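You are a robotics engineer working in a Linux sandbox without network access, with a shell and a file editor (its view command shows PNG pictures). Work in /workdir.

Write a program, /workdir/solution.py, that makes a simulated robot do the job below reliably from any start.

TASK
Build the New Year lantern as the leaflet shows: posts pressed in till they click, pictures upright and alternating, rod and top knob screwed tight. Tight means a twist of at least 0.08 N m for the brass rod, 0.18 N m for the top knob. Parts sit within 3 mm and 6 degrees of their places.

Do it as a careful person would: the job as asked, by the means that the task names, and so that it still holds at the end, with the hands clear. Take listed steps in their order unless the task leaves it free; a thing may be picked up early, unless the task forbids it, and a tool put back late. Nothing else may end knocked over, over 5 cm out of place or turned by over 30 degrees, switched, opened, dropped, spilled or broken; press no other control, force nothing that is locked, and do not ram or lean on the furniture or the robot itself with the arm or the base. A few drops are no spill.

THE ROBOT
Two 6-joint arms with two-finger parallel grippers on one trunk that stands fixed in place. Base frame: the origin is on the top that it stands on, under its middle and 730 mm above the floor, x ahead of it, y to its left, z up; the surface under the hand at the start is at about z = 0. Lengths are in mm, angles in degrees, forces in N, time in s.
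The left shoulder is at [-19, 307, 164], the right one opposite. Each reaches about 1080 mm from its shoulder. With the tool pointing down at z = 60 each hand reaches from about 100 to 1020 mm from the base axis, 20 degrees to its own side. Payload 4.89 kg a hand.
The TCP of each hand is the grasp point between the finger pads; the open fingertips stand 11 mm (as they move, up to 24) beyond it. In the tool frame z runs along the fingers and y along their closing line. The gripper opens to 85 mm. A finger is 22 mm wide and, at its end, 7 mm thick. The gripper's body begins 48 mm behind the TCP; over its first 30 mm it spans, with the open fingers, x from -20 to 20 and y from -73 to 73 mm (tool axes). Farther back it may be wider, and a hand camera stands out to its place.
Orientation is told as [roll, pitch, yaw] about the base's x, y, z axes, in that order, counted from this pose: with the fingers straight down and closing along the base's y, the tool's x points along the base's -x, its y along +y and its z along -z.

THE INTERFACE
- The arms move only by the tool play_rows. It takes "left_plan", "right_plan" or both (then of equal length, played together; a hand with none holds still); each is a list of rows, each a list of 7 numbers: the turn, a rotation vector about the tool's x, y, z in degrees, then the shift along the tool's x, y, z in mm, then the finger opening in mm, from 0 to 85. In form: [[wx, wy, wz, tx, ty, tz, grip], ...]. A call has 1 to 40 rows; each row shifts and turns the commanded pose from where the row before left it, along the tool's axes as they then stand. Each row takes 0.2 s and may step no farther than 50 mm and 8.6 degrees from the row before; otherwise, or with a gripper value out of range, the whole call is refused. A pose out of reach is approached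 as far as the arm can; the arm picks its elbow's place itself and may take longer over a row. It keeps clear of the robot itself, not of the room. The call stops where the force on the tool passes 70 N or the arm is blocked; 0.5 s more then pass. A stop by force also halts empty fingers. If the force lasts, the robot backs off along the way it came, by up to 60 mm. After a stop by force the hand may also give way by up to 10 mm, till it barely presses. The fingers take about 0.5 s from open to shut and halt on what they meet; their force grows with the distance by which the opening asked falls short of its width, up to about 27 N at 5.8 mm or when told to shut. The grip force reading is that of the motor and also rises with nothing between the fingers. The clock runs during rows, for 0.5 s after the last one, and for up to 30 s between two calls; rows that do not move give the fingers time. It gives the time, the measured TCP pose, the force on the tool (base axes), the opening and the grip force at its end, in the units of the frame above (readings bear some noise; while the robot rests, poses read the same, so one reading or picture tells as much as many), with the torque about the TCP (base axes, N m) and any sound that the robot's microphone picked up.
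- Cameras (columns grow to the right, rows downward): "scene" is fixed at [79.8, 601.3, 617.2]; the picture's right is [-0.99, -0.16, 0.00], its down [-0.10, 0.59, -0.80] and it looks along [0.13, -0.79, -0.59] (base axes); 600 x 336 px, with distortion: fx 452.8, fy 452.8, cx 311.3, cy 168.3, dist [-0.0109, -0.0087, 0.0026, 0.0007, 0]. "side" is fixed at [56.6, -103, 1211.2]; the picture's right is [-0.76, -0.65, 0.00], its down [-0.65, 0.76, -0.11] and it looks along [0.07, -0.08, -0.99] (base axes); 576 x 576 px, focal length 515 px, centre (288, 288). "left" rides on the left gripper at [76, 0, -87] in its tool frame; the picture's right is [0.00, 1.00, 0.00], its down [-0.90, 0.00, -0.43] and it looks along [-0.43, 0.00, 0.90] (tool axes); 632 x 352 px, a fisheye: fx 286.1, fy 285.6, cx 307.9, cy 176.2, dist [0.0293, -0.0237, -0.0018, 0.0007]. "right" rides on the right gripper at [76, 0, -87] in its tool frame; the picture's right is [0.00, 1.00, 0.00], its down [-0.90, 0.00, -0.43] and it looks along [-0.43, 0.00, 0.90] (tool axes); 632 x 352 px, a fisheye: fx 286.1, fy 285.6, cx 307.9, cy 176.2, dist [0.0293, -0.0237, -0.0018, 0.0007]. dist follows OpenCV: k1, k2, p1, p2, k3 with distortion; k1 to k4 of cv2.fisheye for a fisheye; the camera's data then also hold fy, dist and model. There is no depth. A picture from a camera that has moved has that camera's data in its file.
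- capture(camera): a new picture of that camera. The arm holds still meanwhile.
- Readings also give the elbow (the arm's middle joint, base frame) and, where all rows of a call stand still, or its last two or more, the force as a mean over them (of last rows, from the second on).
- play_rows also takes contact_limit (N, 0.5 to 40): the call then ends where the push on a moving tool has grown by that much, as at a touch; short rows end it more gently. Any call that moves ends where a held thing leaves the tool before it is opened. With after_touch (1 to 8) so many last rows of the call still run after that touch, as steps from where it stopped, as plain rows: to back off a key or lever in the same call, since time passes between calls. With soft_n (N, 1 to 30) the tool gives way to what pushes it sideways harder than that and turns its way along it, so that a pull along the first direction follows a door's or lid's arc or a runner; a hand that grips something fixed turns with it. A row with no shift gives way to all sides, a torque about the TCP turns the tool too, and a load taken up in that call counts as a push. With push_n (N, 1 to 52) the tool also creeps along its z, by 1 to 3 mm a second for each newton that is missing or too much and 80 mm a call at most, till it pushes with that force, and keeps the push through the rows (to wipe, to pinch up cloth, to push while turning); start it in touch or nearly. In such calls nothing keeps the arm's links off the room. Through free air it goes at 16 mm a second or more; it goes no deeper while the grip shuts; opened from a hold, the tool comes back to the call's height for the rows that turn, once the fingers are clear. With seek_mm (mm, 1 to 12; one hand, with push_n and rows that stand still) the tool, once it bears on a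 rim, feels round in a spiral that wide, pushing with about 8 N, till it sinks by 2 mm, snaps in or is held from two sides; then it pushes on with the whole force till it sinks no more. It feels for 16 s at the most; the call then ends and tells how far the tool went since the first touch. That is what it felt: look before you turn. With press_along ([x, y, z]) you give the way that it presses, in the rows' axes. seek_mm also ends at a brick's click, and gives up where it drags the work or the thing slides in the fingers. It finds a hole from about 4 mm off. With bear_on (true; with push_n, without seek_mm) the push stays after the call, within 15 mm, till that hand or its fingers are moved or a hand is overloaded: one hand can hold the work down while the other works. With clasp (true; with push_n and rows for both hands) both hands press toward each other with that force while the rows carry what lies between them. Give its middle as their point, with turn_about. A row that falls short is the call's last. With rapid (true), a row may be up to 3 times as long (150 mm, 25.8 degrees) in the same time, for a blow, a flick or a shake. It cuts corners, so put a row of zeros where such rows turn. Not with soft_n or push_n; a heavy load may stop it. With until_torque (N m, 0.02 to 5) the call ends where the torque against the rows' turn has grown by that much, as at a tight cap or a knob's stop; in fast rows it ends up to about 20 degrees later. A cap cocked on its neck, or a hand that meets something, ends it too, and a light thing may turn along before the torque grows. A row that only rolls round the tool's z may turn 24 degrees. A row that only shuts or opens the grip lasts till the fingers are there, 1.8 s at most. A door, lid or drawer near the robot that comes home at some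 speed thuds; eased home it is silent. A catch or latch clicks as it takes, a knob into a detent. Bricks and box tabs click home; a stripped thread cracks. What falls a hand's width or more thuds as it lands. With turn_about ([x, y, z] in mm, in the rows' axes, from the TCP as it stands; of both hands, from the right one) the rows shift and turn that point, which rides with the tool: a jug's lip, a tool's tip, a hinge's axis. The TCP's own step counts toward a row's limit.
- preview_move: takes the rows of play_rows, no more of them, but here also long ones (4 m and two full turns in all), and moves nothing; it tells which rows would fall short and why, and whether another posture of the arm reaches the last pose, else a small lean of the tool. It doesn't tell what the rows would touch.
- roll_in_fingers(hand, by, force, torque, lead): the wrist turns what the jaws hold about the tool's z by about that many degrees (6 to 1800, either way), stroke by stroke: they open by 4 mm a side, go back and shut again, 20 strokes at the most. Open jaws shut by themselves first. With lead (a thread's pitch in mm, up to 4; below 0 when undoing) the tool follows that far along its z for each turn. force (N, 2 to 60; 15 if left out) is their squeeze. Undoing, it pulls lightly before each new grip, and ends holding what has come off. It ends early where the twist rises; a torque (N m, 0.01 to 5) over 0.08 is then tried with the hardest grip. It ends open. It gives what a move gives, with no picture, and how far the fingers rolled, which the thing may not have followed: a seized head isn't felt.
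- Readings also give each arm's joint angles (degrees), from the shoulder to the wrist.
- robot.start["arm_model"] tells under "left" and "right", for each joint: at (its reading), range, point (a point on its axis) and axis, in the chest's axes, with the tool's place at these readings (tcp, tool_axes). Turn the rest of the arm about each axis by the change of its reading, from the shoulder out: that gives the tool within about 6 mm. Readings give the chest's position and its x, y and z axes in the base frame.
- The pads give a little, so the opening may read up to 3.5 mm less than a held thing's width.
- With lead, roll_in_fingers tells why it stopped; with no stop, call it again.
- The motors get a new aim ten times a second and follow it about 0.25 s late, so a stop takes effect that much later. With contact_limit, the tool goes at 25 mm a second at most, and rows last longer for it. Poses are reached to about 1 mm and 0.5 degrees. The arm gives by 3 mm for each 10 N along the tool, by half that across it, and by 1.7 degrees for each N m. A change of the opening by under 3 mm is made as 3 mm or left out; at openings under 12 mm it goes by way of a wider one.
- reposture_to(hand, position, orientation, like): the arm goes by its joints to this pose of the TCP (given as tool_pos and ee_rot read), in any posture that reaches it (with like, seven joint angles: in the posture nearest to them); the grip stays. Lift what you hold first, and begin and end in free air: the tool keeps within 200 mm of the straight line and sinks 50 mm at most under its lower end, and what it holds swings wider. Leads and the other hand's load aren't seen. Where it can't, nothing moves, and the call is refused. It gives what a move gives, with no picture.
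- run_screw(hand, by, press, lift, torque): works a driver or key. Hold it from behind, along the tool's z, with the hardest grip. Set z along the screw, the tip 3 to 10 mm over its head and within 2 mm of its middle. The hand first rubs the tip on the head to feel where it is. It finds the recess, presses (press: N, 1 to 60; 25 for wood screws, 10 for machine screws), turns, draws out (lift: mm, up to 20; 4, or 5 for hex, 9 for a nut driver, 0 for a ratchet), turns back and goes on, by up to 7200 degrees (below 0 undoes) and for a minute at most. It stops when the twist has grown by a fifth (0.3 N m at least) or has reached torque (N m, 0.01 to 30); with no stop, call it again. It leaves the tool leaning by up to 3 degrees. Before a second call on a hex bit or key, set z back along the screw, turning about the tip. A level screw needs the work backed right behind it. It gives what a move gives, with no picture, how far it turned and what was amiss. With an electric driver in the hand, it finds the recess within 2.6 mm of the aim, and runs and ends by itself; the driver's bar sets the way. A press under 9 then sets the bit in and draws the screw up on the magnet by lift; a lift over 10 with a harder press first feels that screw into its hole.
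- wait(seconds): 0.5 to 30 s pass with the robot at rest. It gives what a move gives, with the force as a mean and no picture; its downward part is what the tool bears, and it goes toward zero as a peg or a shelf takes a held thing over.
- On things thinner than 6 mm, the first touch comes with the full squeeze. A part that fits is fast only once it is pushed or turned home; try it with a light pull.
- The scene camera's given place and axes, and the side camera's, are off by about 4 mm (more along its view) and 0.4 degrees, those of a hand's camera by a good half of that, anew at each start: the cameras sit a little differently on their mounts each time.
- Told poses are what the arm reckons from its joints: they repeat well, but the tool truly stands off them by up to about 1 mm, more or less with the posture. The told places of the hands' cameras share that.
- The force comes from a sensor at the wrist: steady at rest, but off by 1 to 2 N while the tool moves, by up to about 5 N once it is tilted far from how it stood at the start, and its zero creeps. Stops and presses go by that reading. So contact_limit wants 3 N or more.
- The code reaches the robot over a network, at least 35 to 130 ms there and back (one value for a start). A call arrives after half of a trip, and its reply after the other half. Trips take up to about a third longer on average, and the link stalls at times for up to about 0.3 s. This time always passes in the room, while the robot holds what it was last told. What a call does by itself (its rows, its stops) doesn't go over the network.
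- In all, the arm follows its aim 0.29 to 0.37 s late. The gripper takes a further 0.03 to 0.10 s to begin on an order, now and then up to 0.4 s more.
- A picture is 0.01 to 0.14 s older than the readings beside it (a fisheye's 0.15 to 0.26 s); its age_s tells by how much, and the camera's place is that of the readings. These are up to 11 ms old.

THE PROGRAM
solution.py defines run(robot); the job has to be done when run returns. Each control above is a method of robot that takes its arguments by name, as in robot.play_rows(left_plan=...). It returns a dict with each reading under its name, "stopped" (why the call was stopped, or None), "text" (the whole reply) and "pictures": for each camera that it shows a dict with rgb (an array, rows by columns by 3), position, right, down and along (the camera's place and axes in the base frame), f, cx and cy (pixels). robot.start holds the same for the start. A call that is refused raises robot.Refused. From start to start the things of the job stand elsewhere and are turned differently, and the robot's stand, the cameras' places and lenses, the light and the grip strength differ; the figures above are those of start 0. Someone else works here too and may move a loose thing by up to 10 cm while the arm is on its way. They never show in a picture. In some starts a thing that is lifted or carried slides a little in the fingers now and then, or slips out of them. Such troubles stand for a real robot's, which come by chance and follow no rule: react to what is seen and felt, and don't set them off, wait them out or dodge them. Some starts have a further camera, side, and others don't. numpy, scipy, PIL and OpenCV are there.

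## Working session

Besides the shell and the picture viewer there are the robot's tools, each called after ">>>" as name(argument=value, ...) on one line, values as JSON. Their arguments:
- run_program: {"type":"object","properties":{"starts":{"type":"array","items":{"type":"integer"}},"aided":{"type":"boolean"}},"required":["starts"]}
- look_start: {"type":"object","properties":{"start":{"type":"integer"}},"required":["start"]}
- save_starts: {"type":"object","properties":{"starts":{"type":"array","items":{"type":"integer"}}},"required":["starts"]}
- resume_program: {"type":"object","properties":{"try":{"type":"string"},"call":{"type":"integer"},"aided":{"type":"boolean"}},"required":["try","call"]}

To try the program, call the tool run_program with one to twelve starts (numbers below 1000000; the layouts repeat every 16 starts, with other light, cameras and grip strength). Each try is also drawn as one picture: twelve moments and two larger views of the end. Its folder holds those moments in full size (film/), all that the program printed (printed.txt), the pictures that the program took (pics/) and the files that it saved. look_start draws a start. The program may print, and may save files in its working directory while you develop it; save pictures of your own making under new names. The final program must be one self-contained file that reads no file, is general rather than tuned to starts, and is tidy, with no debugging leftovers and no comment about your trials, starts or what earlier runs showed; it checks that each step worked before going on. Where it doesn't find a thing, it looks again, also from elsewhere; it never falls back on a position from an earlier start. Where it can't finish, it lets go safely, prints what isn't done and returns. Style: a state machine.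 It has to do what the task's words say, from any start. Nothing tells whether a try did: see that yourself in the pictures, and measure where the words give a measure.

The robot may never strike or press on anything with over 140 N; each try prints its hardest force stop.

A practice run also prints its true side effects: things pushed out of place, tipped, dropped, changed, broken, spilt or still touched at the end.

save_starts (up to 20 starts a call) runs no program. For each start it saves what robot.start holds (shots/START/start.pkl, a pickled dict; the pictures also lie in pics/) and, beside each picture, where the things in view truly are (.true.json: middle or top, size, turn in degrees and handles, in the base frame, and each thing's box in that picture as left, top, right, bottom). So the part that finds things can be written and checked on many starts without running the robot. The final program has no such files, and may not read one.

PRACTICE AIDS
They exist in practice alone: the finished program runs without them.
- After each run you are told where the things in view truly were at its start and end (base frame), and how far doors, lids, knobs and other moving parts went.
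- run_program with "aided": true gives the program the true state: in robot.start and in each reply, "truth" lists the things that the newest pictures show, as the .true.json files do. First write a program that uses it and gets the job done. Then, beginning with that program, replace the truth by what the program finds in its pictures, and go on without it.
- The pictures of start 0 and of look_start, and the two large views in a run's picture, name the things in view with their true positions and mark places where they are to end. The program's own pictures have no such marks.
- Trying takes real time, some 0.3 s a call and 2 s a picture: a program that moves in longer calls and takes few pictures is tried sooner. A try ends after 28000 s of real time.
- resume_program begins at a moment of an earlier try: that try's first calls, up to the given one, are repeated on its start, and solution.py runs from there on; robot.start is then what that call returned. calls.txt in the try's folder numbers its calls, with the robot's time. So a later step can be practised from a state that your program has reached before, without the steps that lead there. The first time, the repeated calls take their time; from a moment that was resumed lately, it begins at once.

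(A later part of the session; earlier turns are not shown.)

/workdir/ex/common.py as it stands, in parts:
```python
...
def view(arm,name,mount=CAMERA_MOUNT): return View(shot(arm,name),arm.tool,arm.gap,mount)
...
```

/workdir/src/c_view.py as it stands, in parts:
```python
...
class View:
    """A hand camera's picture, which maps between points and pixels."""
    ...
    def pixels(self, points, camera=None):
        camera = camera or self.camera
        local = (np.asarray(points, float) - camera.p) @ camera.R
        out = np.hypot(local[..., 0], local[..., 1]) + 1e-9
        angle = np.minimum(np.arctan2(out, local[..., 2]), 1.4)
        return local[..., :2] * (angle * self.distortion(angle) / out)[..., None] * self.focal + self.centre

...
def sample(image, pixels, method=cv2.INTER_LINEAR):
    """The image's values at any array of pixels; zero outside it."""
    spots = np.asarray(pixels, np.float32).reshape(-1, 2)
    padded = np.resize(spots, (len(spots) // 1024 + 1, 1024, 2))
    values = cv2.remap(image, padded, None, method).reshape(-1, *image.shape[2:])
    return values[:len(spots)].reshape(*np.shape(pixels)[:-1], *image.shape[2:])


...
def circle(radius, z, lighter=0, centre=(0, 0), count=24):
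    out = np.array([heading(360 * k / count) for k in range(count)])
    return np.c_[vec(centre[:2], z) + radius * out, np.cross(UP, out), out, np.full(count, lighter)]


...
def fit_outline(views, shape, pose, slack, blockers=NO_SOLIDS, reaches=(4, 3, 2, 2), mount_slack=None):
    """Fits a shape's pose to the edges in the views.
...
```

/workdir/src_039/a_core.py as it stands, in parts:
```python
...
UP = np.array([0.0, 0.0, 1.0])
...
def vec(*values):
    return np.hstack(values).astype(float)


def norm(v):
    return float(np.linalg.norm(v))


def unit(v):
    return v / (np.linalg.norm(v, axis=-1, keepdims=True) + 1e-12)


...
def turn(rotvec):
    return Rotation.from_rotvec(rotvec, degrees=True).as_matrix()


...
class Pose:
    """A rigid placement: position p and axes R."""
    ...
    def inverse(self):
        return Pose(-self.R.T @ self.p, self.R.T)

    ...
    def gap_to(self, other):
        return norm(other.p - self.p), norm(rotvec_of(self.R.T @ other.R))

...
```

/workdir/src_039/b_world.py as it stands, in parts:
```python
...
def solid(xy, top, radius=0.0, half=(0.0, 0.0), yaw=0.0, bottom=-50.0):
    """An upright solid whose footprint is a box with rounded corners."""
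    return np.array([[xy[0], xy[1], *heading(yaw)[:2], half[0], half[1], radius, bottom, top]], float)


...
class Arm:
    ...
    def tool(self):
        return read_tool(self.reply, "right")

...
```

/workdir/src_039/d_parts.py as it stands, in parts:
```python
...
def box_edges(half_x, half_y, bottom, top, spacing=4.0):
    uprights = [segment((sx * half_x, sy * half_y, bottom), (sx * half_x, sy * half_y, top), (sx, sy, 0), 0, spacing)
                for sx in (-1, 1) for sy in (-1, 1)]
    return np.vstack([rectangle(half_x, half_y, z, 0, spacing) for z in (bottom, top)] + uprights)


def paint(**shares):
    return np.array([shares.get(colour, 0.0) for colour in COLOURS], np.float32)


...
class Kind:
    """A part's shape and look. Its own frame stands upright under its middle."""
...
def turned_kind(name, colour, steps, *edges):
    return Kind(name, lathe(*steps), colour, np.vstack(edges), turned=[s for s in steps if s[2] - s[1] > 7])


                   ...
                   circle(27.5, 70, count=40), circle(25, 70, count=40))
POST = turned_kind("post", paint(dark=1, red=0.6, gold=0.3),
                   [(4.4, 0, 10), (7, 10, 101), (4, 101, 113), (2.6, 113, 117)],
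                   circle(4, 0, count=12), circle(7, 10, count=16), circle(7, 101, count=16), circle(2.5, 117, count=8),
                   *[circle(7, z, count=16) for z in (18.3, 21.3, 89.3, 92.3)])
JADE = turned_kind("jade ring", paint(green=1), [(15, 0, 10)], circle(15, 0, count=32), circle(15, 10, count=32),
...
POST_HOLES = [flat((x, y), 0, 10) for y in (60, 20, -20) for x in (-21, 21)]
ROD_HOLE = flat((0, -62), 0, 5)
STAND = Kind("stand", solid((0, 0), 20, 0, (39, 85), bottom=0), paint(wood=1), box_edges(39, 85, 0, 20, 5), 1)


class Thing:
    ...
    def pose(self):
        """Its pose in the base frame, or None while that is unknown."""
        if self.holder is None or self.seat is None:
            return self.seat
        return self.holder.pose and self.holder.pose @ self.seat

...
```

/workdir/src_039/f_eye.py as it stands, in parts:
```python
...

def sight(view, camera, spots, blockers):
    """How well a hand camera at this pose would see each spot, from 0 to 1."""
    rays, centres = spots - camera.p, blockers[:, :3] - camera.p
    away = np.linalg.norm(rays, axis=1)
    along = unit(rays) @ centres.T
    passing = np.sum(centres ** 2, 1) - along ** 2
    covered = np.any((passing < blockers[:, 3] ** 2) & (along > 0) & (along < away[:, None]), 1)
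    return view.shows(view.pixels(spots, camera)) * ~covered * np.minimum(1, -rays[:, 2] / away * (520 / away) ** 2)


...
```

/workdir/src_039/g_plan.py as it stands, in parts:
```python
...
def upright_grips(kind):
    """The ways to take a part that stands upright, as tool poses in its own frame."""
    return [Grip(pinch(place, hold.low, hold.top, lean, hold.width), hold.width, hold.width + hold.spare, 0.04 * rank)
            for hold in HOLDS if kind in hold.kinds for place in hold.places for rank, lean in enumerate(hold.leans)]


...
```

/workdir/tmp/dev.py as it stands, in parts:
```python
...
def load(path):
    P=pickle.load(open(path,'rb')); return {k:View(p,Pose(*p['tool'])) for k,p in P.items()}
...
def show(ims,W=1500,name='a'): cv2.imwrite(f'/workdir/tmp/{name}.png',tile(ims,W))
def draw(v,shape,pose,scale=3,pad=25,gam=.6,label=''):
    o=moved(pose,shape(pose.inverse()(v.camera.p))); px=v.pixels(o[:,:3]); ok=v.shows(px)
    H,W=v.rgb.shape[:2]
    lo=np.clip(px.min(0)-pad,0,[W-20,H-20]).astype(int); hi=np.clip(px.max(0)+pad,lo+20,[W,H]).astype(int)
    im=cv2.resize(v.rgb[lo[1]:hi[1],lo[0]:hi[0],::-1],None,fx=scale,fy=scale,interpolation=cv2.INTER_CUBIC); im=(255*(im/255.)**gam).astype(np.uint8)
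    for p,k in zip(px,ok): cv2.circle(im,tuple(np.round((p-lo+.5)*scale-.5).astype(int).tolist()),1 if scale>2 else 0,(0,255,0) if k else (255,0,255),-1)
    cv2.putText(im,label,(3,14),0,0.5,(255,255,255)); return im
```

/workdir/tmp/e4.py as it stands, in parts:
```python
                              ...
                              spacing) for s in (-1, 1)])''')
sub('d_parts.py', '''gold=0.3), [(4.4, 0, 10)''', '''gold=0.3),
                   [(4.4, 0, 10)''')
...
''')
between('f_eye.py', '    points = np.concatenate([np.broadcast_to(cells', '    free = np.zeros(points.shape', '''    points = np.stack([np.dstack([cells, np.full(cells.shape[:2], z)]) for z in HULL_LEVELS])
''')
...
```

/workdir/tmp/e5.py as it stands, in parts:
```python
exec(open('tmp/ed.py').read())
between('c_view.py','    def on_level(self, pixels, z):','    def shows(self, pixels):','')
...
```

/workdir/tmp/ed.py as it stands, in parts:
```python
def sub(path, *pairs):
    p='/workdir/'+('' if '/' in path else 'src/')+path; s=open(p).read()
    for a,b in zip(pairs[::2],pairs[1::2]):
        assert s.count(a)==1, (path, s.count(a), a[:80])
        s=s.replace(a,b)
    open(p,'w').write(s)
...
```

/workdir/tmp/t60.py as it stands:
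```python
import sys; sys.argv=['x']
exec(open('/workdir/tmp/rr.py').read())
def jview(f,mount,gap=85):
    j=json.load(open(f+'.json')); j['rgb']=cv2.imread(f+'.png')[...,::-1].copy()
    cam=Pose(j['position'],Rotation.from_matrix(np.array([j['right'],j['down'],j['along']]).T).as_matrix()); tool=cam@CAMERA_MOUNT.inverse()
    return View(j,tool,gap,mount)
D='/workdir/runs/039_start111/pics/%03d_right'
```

```bash
cd /workdir && cat tmp/ed.py && cat > tmp/e70.py <<'E'
exec(open('tmp/ed.py').read())
sub('d_parts.py','''STAND = Kind("stand", solid((0, 0), 20, 0, (39, 85), bottom=0), paint(wood=1), box_edges(39, 85, 0, 20, 5), 1)''',
'''STAND = Kind("stand", solid((0, 0), 20, 0, (39, 85), bottom=0), paint(wood=1),
             np.vstack([box_edges(39, 85, 0, 20, 5), circle(7, 20, 1, ROD_HOLE.p, 16)] +
                       [circle(4.3, 20, 1, hole.p, 12) for hole in POST_HOLES]), 1)''',
'''POST = turned_kind("post"''','''POST_BANDS = (19.8, 90.8)
POST = turned_kind("post"''',
'''*[circle(7, z, count=16) for z in (18.3, 21.3, 89.3, 92.3)])''','''*[circle(7, z + side, count=16) for z in POST_BANDS for side in (-1.5, 1.5)])''')
sub('f_eye.py','''def sight(view, camera, spots, blockers):''','''def onto_bands(view, pose):
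    """A held post's pose, shifted and swivelled between the fingers to where the view clearly shows its gold bands."""
    axis, shifts = pose.R[:, 2], np.linspace(-20, 20, 161)
    front = unit(np.cross(view.tool.R[:, 1], axis))
    front *= math.copysign(1, front @ (view.camera.p - pose.p))
    arc = np.array([7 * turn(angle * axis) @ front for angle in range(-40, 41, 10)])
    centres = []
    for z in POST_BANDS:
        spots = pose(z * UP) + shifts[:, None, None] * front + arc
        below, on, above = (sample(view.tones, view.pixels(spots + step * axis)).mean(1) @ (0, 1, -1)
                            for step in (-4, 0, 4))
        ridge = (on - np.maximum(below, above)) * np.exp(-(shifts / 22) ** 2)
        clear = ridge.max() > 0.02 + 1.3 * ridge[len(shifts) // 2].clip(0)
        centres.append(pose(z * UP) + clear * shifts[ridge.argmax()] * front)
    found = unit(centres[1] - centres[0])
    return Pose(centres[0] - POST_BANDS[0] * found, turn(np.degrees(np.cross(axis, found))) @ pose.R)


def sight(view, camera, spots, blockers):''')
E
python tmp/e70.py && ./mkr.sh && cat > tmp/t67.py <<'E'
exec(open('/workdir/tmp/t60.py').read())
data=pickle.load(open('/workdir/tmp/posts.pkl','rb'))
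bp,mount=[Pose(*p) for p in pickle.load(open('tmp/c111.pkl','rb'))]
grip=upright_grips(POST)[0]; ims=[]
for n in (156,175,192,209,227,250,259,334,339,413,417,493,498,572,576):
    v=jview(D%n,mount,14); nominal=v.tool@grip.tool.inverse()
    p=onto_bands(v,nominal); p2,q,_=fit_outline([v],POST.outline,p,vec(.8,.8,.2,.3,.3,0))
    loc=lambda p:np.round(v.tool.inverse()(p.p),1)
    print(n,loc(p),round(p.tilt,1),loc(p2),round(p2.tilt,1),round(q,2))
    ims.append(draw(v,POST.outline,p2,3,10,label=str(n)))
for d in data:
    v=View(d['pic'],Pose(*d['tool']),d['gap'],Pose(*d['mount'])); pose=Pose(*d['fit'])
    p=onto_bands(v,pose); off=v.tool.R.T@(p.p-pose.p)
    if norm(off)>2 or p.gap_to(pose)[1]>2:
        print(d['r'],d['n'],d['state'],d['then'],d['ncalls'],'lean %.1f'%v.tool.R[2,0],np.round(off,1),round(p.gap_to(pose)[1],1)); ims.append(draw(v,POST.outline,p,3,10,label=d['r'][1:3]+'_'+d['r'][9:]+' %d'%d['n']))
show(ims[:50],1900)
E
python tmp/t67.py
```

```text
def sub(path, *pairs):
    p='/workdir/'+('' if '/' in path else 'src/')+path; s=open(p).read()
    for a,b in zip(pairs[::2],pairs[1::2]):
        assert s.count(a)==1, (path, s.count(a), a[:80])
        s=s.replace(a,b)
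    open(p,'w').write(s)
def between(path, start, end, new):
    p='/workdir/'+('' if '/' in path else 'src/')+path; s=open(p).read()
    assert s.count(start)==1,(path,start,s.count(start)); i=s.index(start); j=len(s) if end is None else s.index(end,i+1)
    open(p,'w').write(s[:i]+new+s[j:])
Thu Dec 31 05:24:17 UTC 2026
156 [-0.5  0.  93. ] 1.0 [-0.5  0.5 93.1] 1.0 0.58
175 [-2. -0. 93.] 0.3 [-1.9 -0.1 93. ] 0.3 0.78
192 [ 1.5  0.  93. ] 0.1 [ 1.4  0.7 93.1] 0.1 0.72
209 [-8.9  0.  93. ] 4.8 [-9.   0.1 93. ] 4.6 0.72
227 [ 0.  0. 93.] 0.3 [ 0.8  0.  93. ] 0.8 0.58
250 [ 0.  0. 93.] 0.2 [ 0.4  0.8 93.1] 0.1 0.55
259 [ 0. -0. 93.] 0.2 [-0.2 -0.4 93.1] 0.2 0.52
334 [ 0.4 -0.  93. ] 1.3 [ 0.3 -0.1 93.1] 1.3 0.59
339 [ 0.5  0.  93. ] 1.8 [ 0.6  0.5 93.1] 1.7 0.57
413 [ 1.1 -0.  93. ] 3.9 [ 0.9 -0.2 93. ] 4.2 0.84
417 [ 1.2 -0.  93. ] 4.1 [ 1.5 -0.1 93. ] 4.3 0.79
493 [ 2.2  0.  92.9] 7.2 [ 2.6  0.3 92.8] 7.5 0.64
498 [ 2.2  0.  92.9] 7.1 [ 2.5  0.2 92.9] 7.2 0.62
572 [ 3.1  0.  92.8] 9.6 [ 3.8  0.  92.6] 9.8 0.6
576 [ 3.1 -0.  92.8] 9.7 [ 3.2  0.8 92.7] 9.9 0.53
033_start2 179 bring press 5 lean -0.0 [-3.6 -0.  -0. ] 2.0
033_start4 140 bring press 5 lean 0.0 [-3.4 -0.  -0. ] 1.8
033_start4 180 bring check 7 lean 0.0 [-2.1  0.  -0. ] 0.2
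033_start9 194 bring press 6 lean -0.0 [ 1.7  0.  -0.1] 4.8
033_start9 251 bring press 6 lean 0.0 [ 1.8 -0.  -0.1] 5.2
034_start0 151 bring check 5 lean 0.3 [ 0.8 -0.   0.2] 2.4
034_start1 183 bring press 6 lean -0.0 [-3.9 -0.  -0. ] 1.8
034_start15 233 bring press 5 lean -0.0 [-1.5  0.  -0. ] 2.8
034_start5 275 bring press 7 lean -0.0 [ 2.  -0.  -0.1] 5.8
034_start6 202 bring press 6 lean -0.0 [-3.7  0.  -0. ] 1.6
034_start6 238 bring check 6 lean 0.0 [ 0.7 -0.  -0. ] 2.0
034_start6 238 bring check 6 lean 0.0 [ 0.7 -0.  -0. ] 2.0
034_start8 180 bring press 6 lean -0.3 [-5.2  0.   1.3] 4.0
034_start8 180 bring press 6 lean -0.3 [-5.1  0.   1.3] 4.2
035_start16 172 bring press 11 lean 0.3 [ 0.9 -0.   0.2] 2.6
035_start17 250 bring press 6 lean 0.0 [-2.3 -0.  -0. ] 2.0
035_start17 271 bring press 5 lean -0.0 [ 1.8  0.  -0.1] 5.2
035_start21 164 bring press 6 lean -0.0 [-3.8  0.   0. ] 2.0
035_start21 209 bring press 5 lean -0.0 [-4.2  0.  -0. ] 1.6
035_start22 161 bring press 5 lean 0.0 [ 2.1  0.  -0.1] 6.0
035_start23 189 bring press 5 lean -0.0 [-2.7  0.  -0. ] 2.4
035_start24 109 bring press 8 lean 0.0 [ 1.9  0.  -0.1] 5.6
035_start27 166 bring press 5 lean 0.0 [-3.5  0.  -0. ] 2.2
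035_start27 207 bring check 6 lean 0.0 [-3.1  0.  -0. ] 0.4
035_start28 189 bring check 5 lean 0.0 [ 0.7 -0.  -0. ] 2.0
035_start29 178 bring press 5 lean -0.0 [-3.9 -0.  -0. ] 1.6
035_start31 170 bring press 6 lean -0.0 [ 0.7 -0.  -0. ] 2.0
036_start19 200 bring press 7 lean -0.0 [ 1.5  0.  -0.1] 4.4
036_start20 233 bring press 5 lean 0.0 [-3.7 -0.  -0. ] 1.6
036_start25 178 bring press 5 lean -0.0 [ 1.9 -0.  -0.1] 5.4
036_start32 193 bring press 6 lean -0.3 [-2.1  0.   0.6] 1.0
036_start33 231 bring press 5 lean -0.0 [-3.9  0.   0. ] 1.6
036_start35 192 bring check 6 lean 0.0 [-3.2  0.  -0. ] 0.8
036_start36 171 bring press 6 lean -0.0 [ 1.8 -0.  -0.1] 5.2
036_start37 189 bring press 6 lean 0.0 [-2.3  0.  -0. ] 0.2
036_start37 211 bring press 5 lean 0.0 [-3.8  0.  -0. ] 2.6
036_start38 281 bring press 6 lean 0.3 [1.2 0.  0.3] 3.6
036_start40 229 bring press 5 lean -0.7 [ 12.6  -0.  -13. ] 11.3
036_start40 277 bring check 4 lean -0.7 [2.5 0.  2.5] 2.2
036_start40 290 bring check 4 lean -0.7 [ 2.7 -0.   2.7] 2.4
036_start40 303 bring check 4 lean -0.7 [ 2.7 -0.   2.8] 2.4
036_start40 355 bring check 4 lean -0.7 [2.9 0.  3. ] 2.6
036_start40 381 bring check 4 lean -0.7 [ 2. -0.  2.] 1.8
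036_start41 168 bring press 6 lean -0.0 [-5.2 -0.  -0. ] 2.4
038_start47 245 bring gauge 3 lean 0.0 [-0.7  0.  -0. ] 2.0
038_start47 252 gauge check 8 lean 0.0 [ 2.2  0.  -0. ] 0.0
```

View /workdir/tmp/a.png

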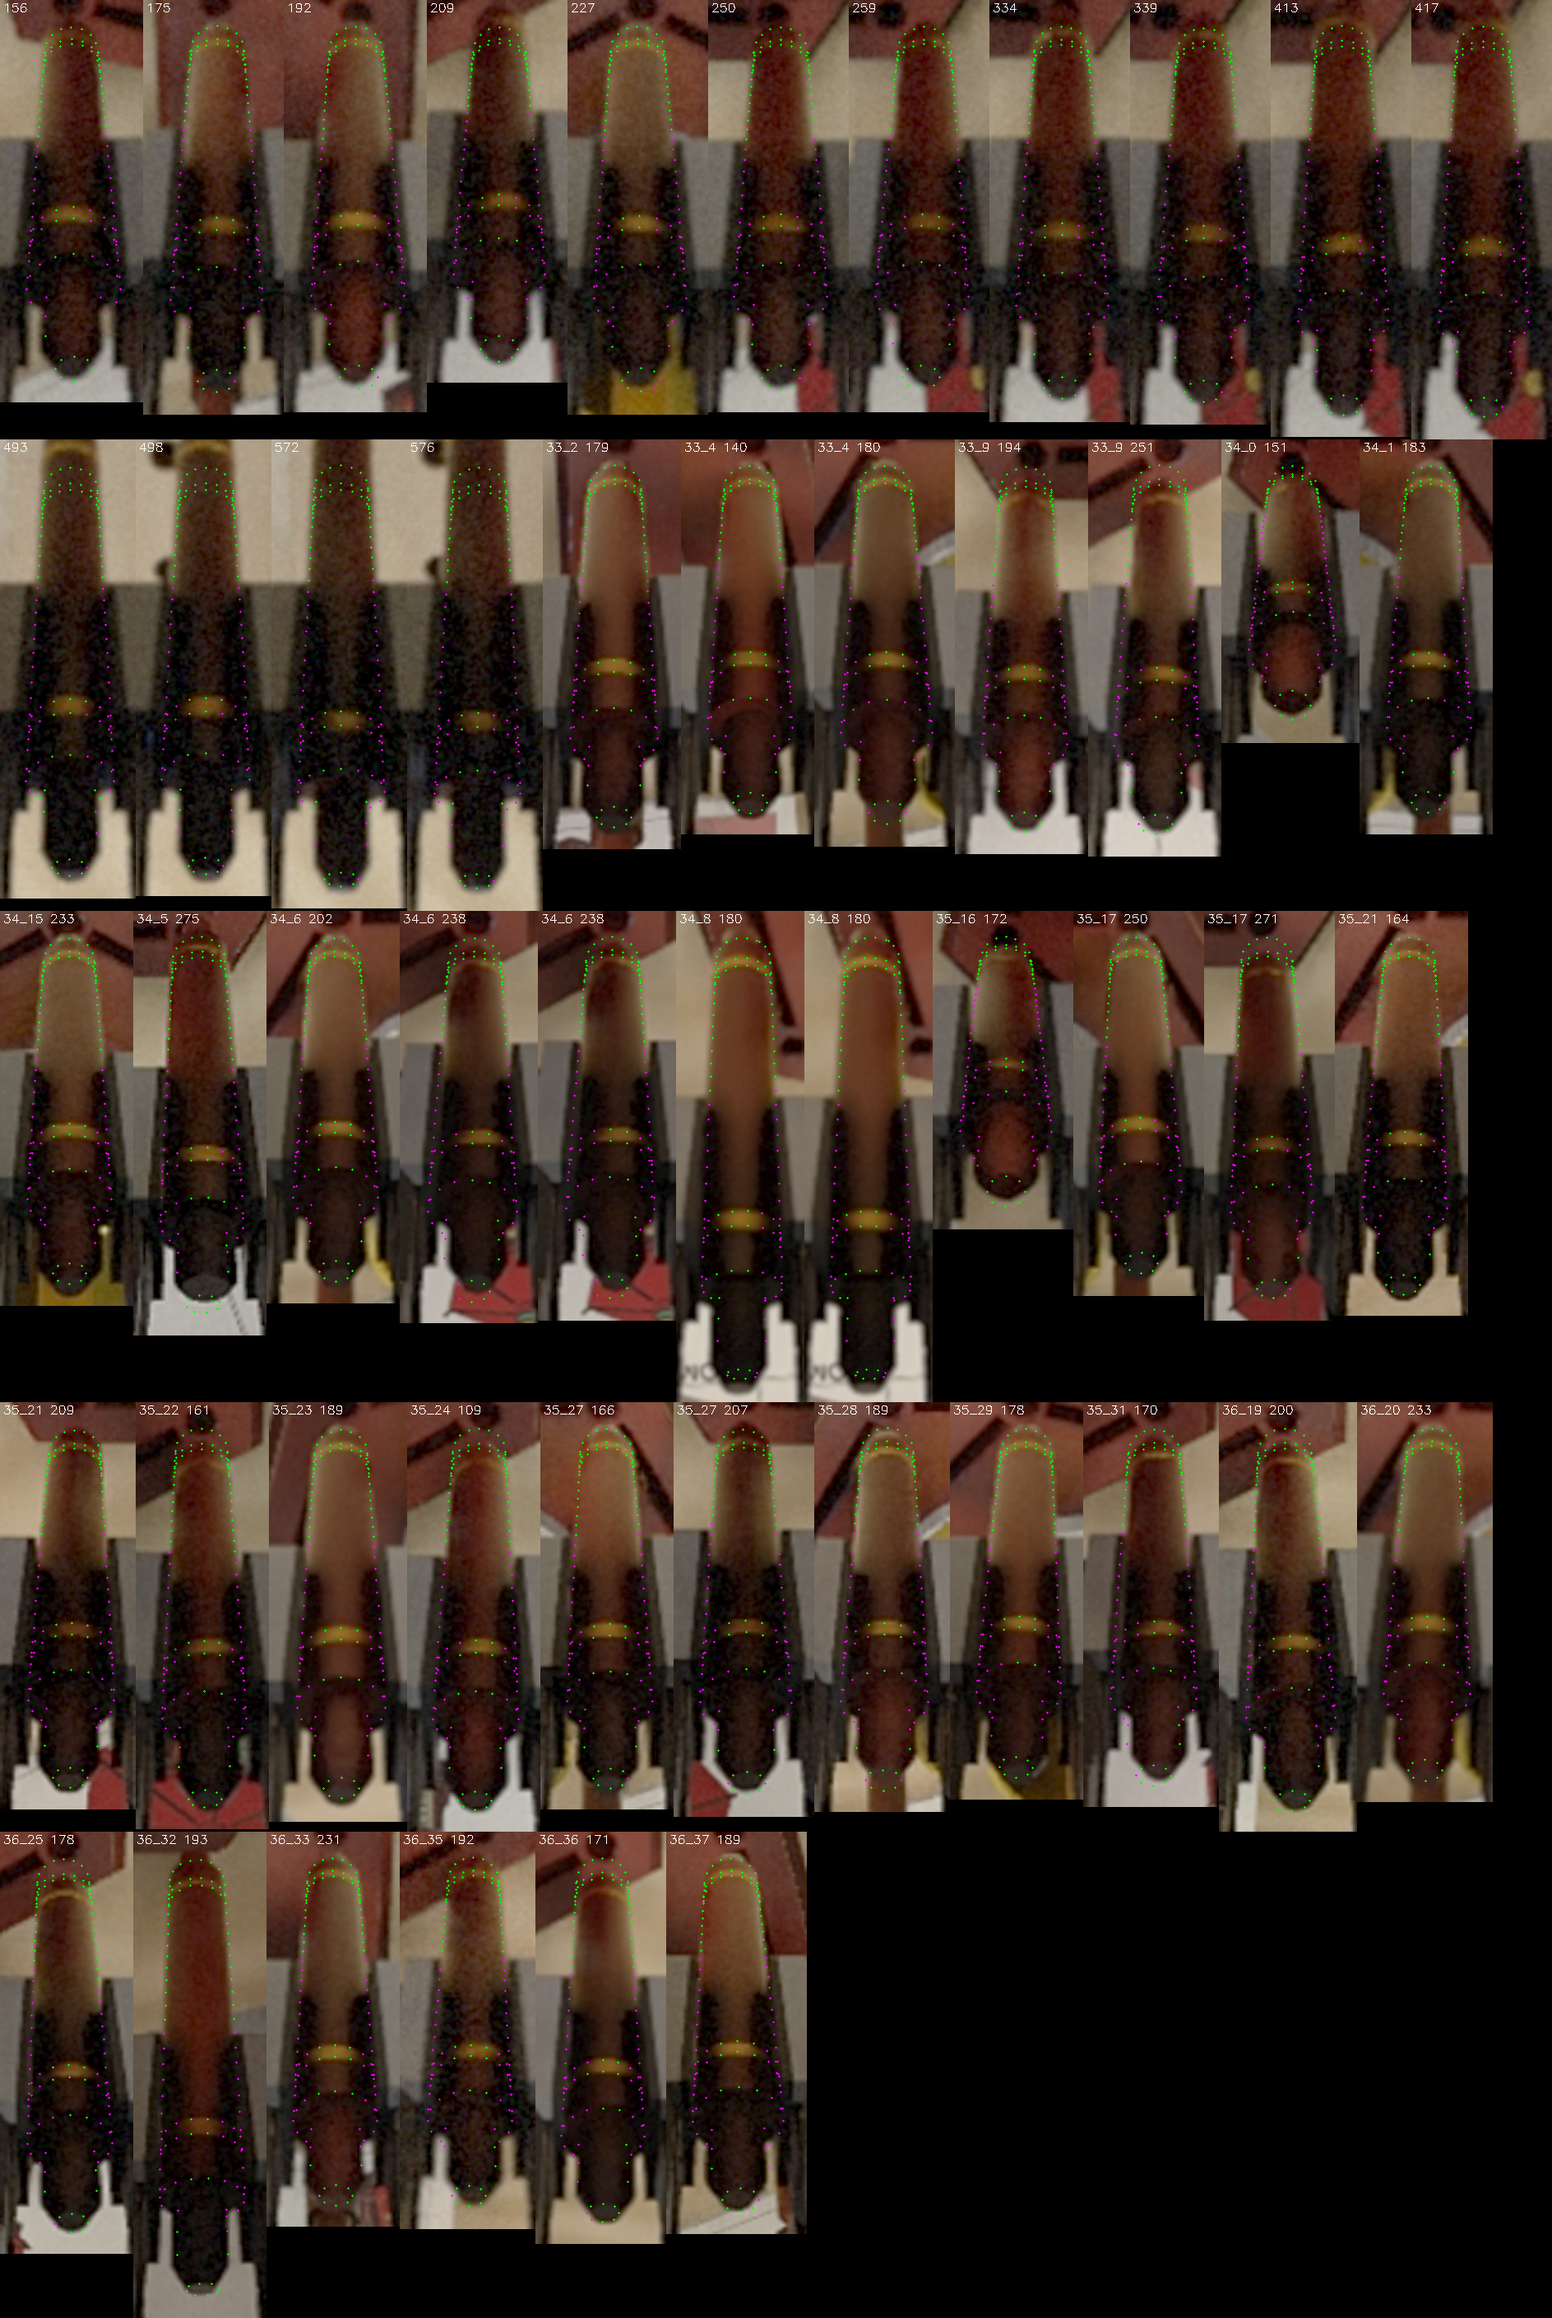

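```bash
cd /workdir && cat > tmp/e71.py <<'E'
exec(open('tmp/ed.py').read())
sub('f_eye.py','''        spots = pose(z * UP) + shifts[:, None, None] * front + arc
        below, on, above = (sample(view.tones, view.pixels(spots + step * axis)).mean(1) @ (0, 1, -1)
                            for step in (-4, 0, 4))
        ridge = (on - np.maximum(below, above)) * np.exp(-(shifts / 22) ** 2)
        clear = ridge.max() > 0.02 + 1.3 * ridge[len(shifts) // 2].clip(0)
''','''        behind, on, ahead = (sample(view.tones, view.pixels(pose(z * UP) + arc + (shifts[:, None, None] + step) * front))
                             .mean(1) @ (0, 1, -1) for step in (-2.7, 0, 2.7))
        ridge = (on - np.maximum(behind, ahead)) * np.exp(-(shifts / 22) ** 2)
        clear = ridge.max() > 0.015
''')
E
python tmp/e71.py && ./mkr.sh && python tmp/t67.py
```

```text
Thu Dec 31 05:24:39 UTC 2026
156 [ 1.7  0.  93. ] 0.4 [ 1.5  0.1 93.1] 0.4 0.52
175 [-2. -0. 93.] 0.3 [-1.9 -0.1 93. ] 0.3 0.78
192 [ 1.5  0.  93. ] 0.1 [ 1.4  0.7 93.1] 0.1 0.72
209 [-1.2  0.  93. ] 0.1 [-2.1  0.4 93.1] 0.4 0.57
227 [ 0.  0. 93.] 0.3 [ 0.8  0.  93. ] 0.8 0.58
250 [ 1.1 -0.  93. ] 0.6 [ 1.2  0.9 93.1] 0.5 0.64
259 [ 0.2 -0.  93. ] 0.2 [ 0.3  0.9 93.1] 0.2 0.52
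334 [ 3.9  0.  93. ] 3.5 [ 4.2 -0.8 93. ] 3.5 0.58
339 [ 3.4  0.  93. ] 3.6 [ 3.7  0.8 93.1] 3.4 0.55
413 [ 8.2  0.  92.9] 8.5 [ 8.4 -1.  92.8] 8.5 0.65
417 [ 8.3  0.  92.9] 8.7 [ 8.4 -0.6 92.9] 8.7 0.58
493 [16.1  0.  92.4] 15.6 [15.   0.2 92.6] 15.8 0.72
498 [16.5 -0.  92.3] 15.8 [16.8 -0.1 92.2] 16.0 0.49
572 [23.1  0.  91.7] 21.2 [23.8  0.3 91.6] 21.2 0.74
576 [23.5  0.  91.7] 21.6 [24.3  0.  91.4] 21.9 0.71
033_start2 179 bring press 5 lean -0.0 [-3.6 -0.  -0. ] 2.0
033_start4 140 bring press 5 lean 0.0 [-3.3 -0.  -0. ] 2.0
033_start9 194 bring press 6 lean -0.0 [-3.4  0.  -0. ] 1.6
033_start9 251 bring press 6 lean 0.0 [-3.6 -0.  -0. ] 1.8
034_start0 151 bring check 5 lean 0.3 [-4.  -0.  -1.1] 0.4
034_start0 151 bring check 5 lean 0.3 [-2.8 -0.  -0.7] 1.2
034_start0 206 bring press 7 lean 0.5 [-16.   -0.   -9.9] 12.4
034_start0 206 bring press 7 lean 0.5 [-16.3  -0.  -10. ] 12.6
034_start1 183 bring press 6 lean -0.0 [-3.8 -0.  -0. ] 2.0
034_start13 211 bring check 7 lean 0.5 [-7.7 -0.  -4.5] 1.2
034_start13 211 bring check 7 lean 0.5 [-8.5 -0.  -4.8] 1.6
034_start15 233 bring press 5 lean -0.0 [-1.8  0.  -0. ] 2.8
034_start5 275 bring press 7 lean -0.0 [ 4.6 -0.  -0.2] 7.4
034_start6 159 bring press 6 lean 0.7 [ 3.2 -0.   3.2] 3.6
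034_start6 202 bring press 6 lean -0.0 [-3.6  0.  -0. ] 1.8
034_start6 238 bring check 6 lean 0.0 [-2.2 -0.  -0. ] 0.2
034_start8 180 bring press 6 lean -0.3 [-5.1  0.   1.3] 4.4
034_start8 180 bring press 6 lean -0.3 [-5.1  0.   1.3] 4.4
035_start16 172 bring press 11 lean 0.3 [-3.5 -0.  -0.9] 0.4
035_start16 172 bring press 11 lean 0.3 [-2.9 -0.  -0.7] 0.8
035_start16 240 bring check 6 lean 0.5 [-6.9 -0.  -4.1] 5.8
035_start16 240 bring check 6 lean 0.5 [-6.7 -0.  -3.9] 5.8
035_start17 250 bring press 6 lean 0.0 [-2.2 -0.  -0. ] 2.2
035_start17 271 bring press 5 lean -0.0 [-4.2  0.  -0. ] 1.6
035_start21 164 bring press 6 lean -0.0 [-3.8  0.   0. ] 2.0
035_start21 209 bring press 5 lean -0.0 [-4.1  0.  -0. ] 1.8
035_start22 161 bring press 5 lean 0.0 [-4.  0. -0.] 2.2
035_start23 189 bring press 5 lean -0.0 [-2.7  0.  -0. ] 2.4
035_start24 109 bring press 8 lean 0.0 [-3.8  0.  -0. ] 2.0
035_start27 166 bring press 5 lean 0.0 [-3.8  0.  -0. ] 2.0
035_start29 178 bring press 5 lean -0.0 [-3.9 -0.  -0. ] 1.8
035_start30 205 bring press 6 lean 0.0 [-2.1 -0.  -0. ] 0.2
035_start31 170 bring press 6 lean -0.0 [-2.4 -0.   0. ] 0.2
036_start19 200 bring press 7 lean -0.0 [-2.9  0.   0. ] 1.6
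036_start20 233 bring press 5 lean 0.0 [-3.6 -0.  -0. ] 1.8
036_start25 178 bring press 5 lean -0.0 [-4.5 -0.   0. ] 1.4
036_start32 148 bring press 6 lean 0.3 [-2.3 -0.  -0.6] 1.2
036_start32 148 bring press 6 lean 0.3 [-2.1 -0.  -0.6] 1.2
036_start32 193 bring press 6 lean -0.3 [-2.1  0.   0.6] 1.0
036_start32 214 bring press 5 lean 0.5 [-6.6 -0.  -3.9] 5.6
036_start32 214 bring press 5 lean 0.5 [-6.3 -0.  -3.8] 5.4
036_start33 231 bring press 5 lean -0.0 [-3.6  0.  -0. ] 2.0
036_start35 192 bring check 6 lean 0.0 [-3.2  0.  -0. ] 0.8
036_start36 171 bring press 6 lean -0.0 [-3.9 -0.  -0. ] 1.6
036_start37 189 bring press 6 lean 0.0 [-2.2  0.  -0. ] 0.0
036_start37 211 bring press 5 lean 0.0 [-3.8  0.  -0. ] 2.8
036_start38 281 bring press 6 lean 0.3 [-2.1  0.  -0.6] 1.6
036_start40 277 bring check 4 lean -0.7 [2.5 0.  2.6] 2.4
036_start40 290 bring check 4 lean -0.7 [ 2.7 -0.   2.7] 2.4
036_start40 303 bring check 4 lean -0.7 [ 2.5 -0.   2.5] 1.6
036_start40 355 bring check 4 lean -0.7 [2.9 0.  3. ] 2.6
036_start40 381 bring check 4 lean -0.7 [ 2.6 -0.   2.6] 3.4
036_start41 168 bring press 6 lean -0.0 [-4.8 -0.  -0. ] 2.6
038_start45 140 bring check 5 lean 0.7 [2.5 0.  2.4] 2.8
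038_start47 245 bring gauge 3 lean 0.0 [3.1 0.  0. ] 0.4
038_start47 252 gauge check 8 lean 0.0 [ 2.6  0.  -0. ] 0.2
038_start48 167 bring check 5 lean 0.3 [-2.1 -0.  -0.5] 0.6
```

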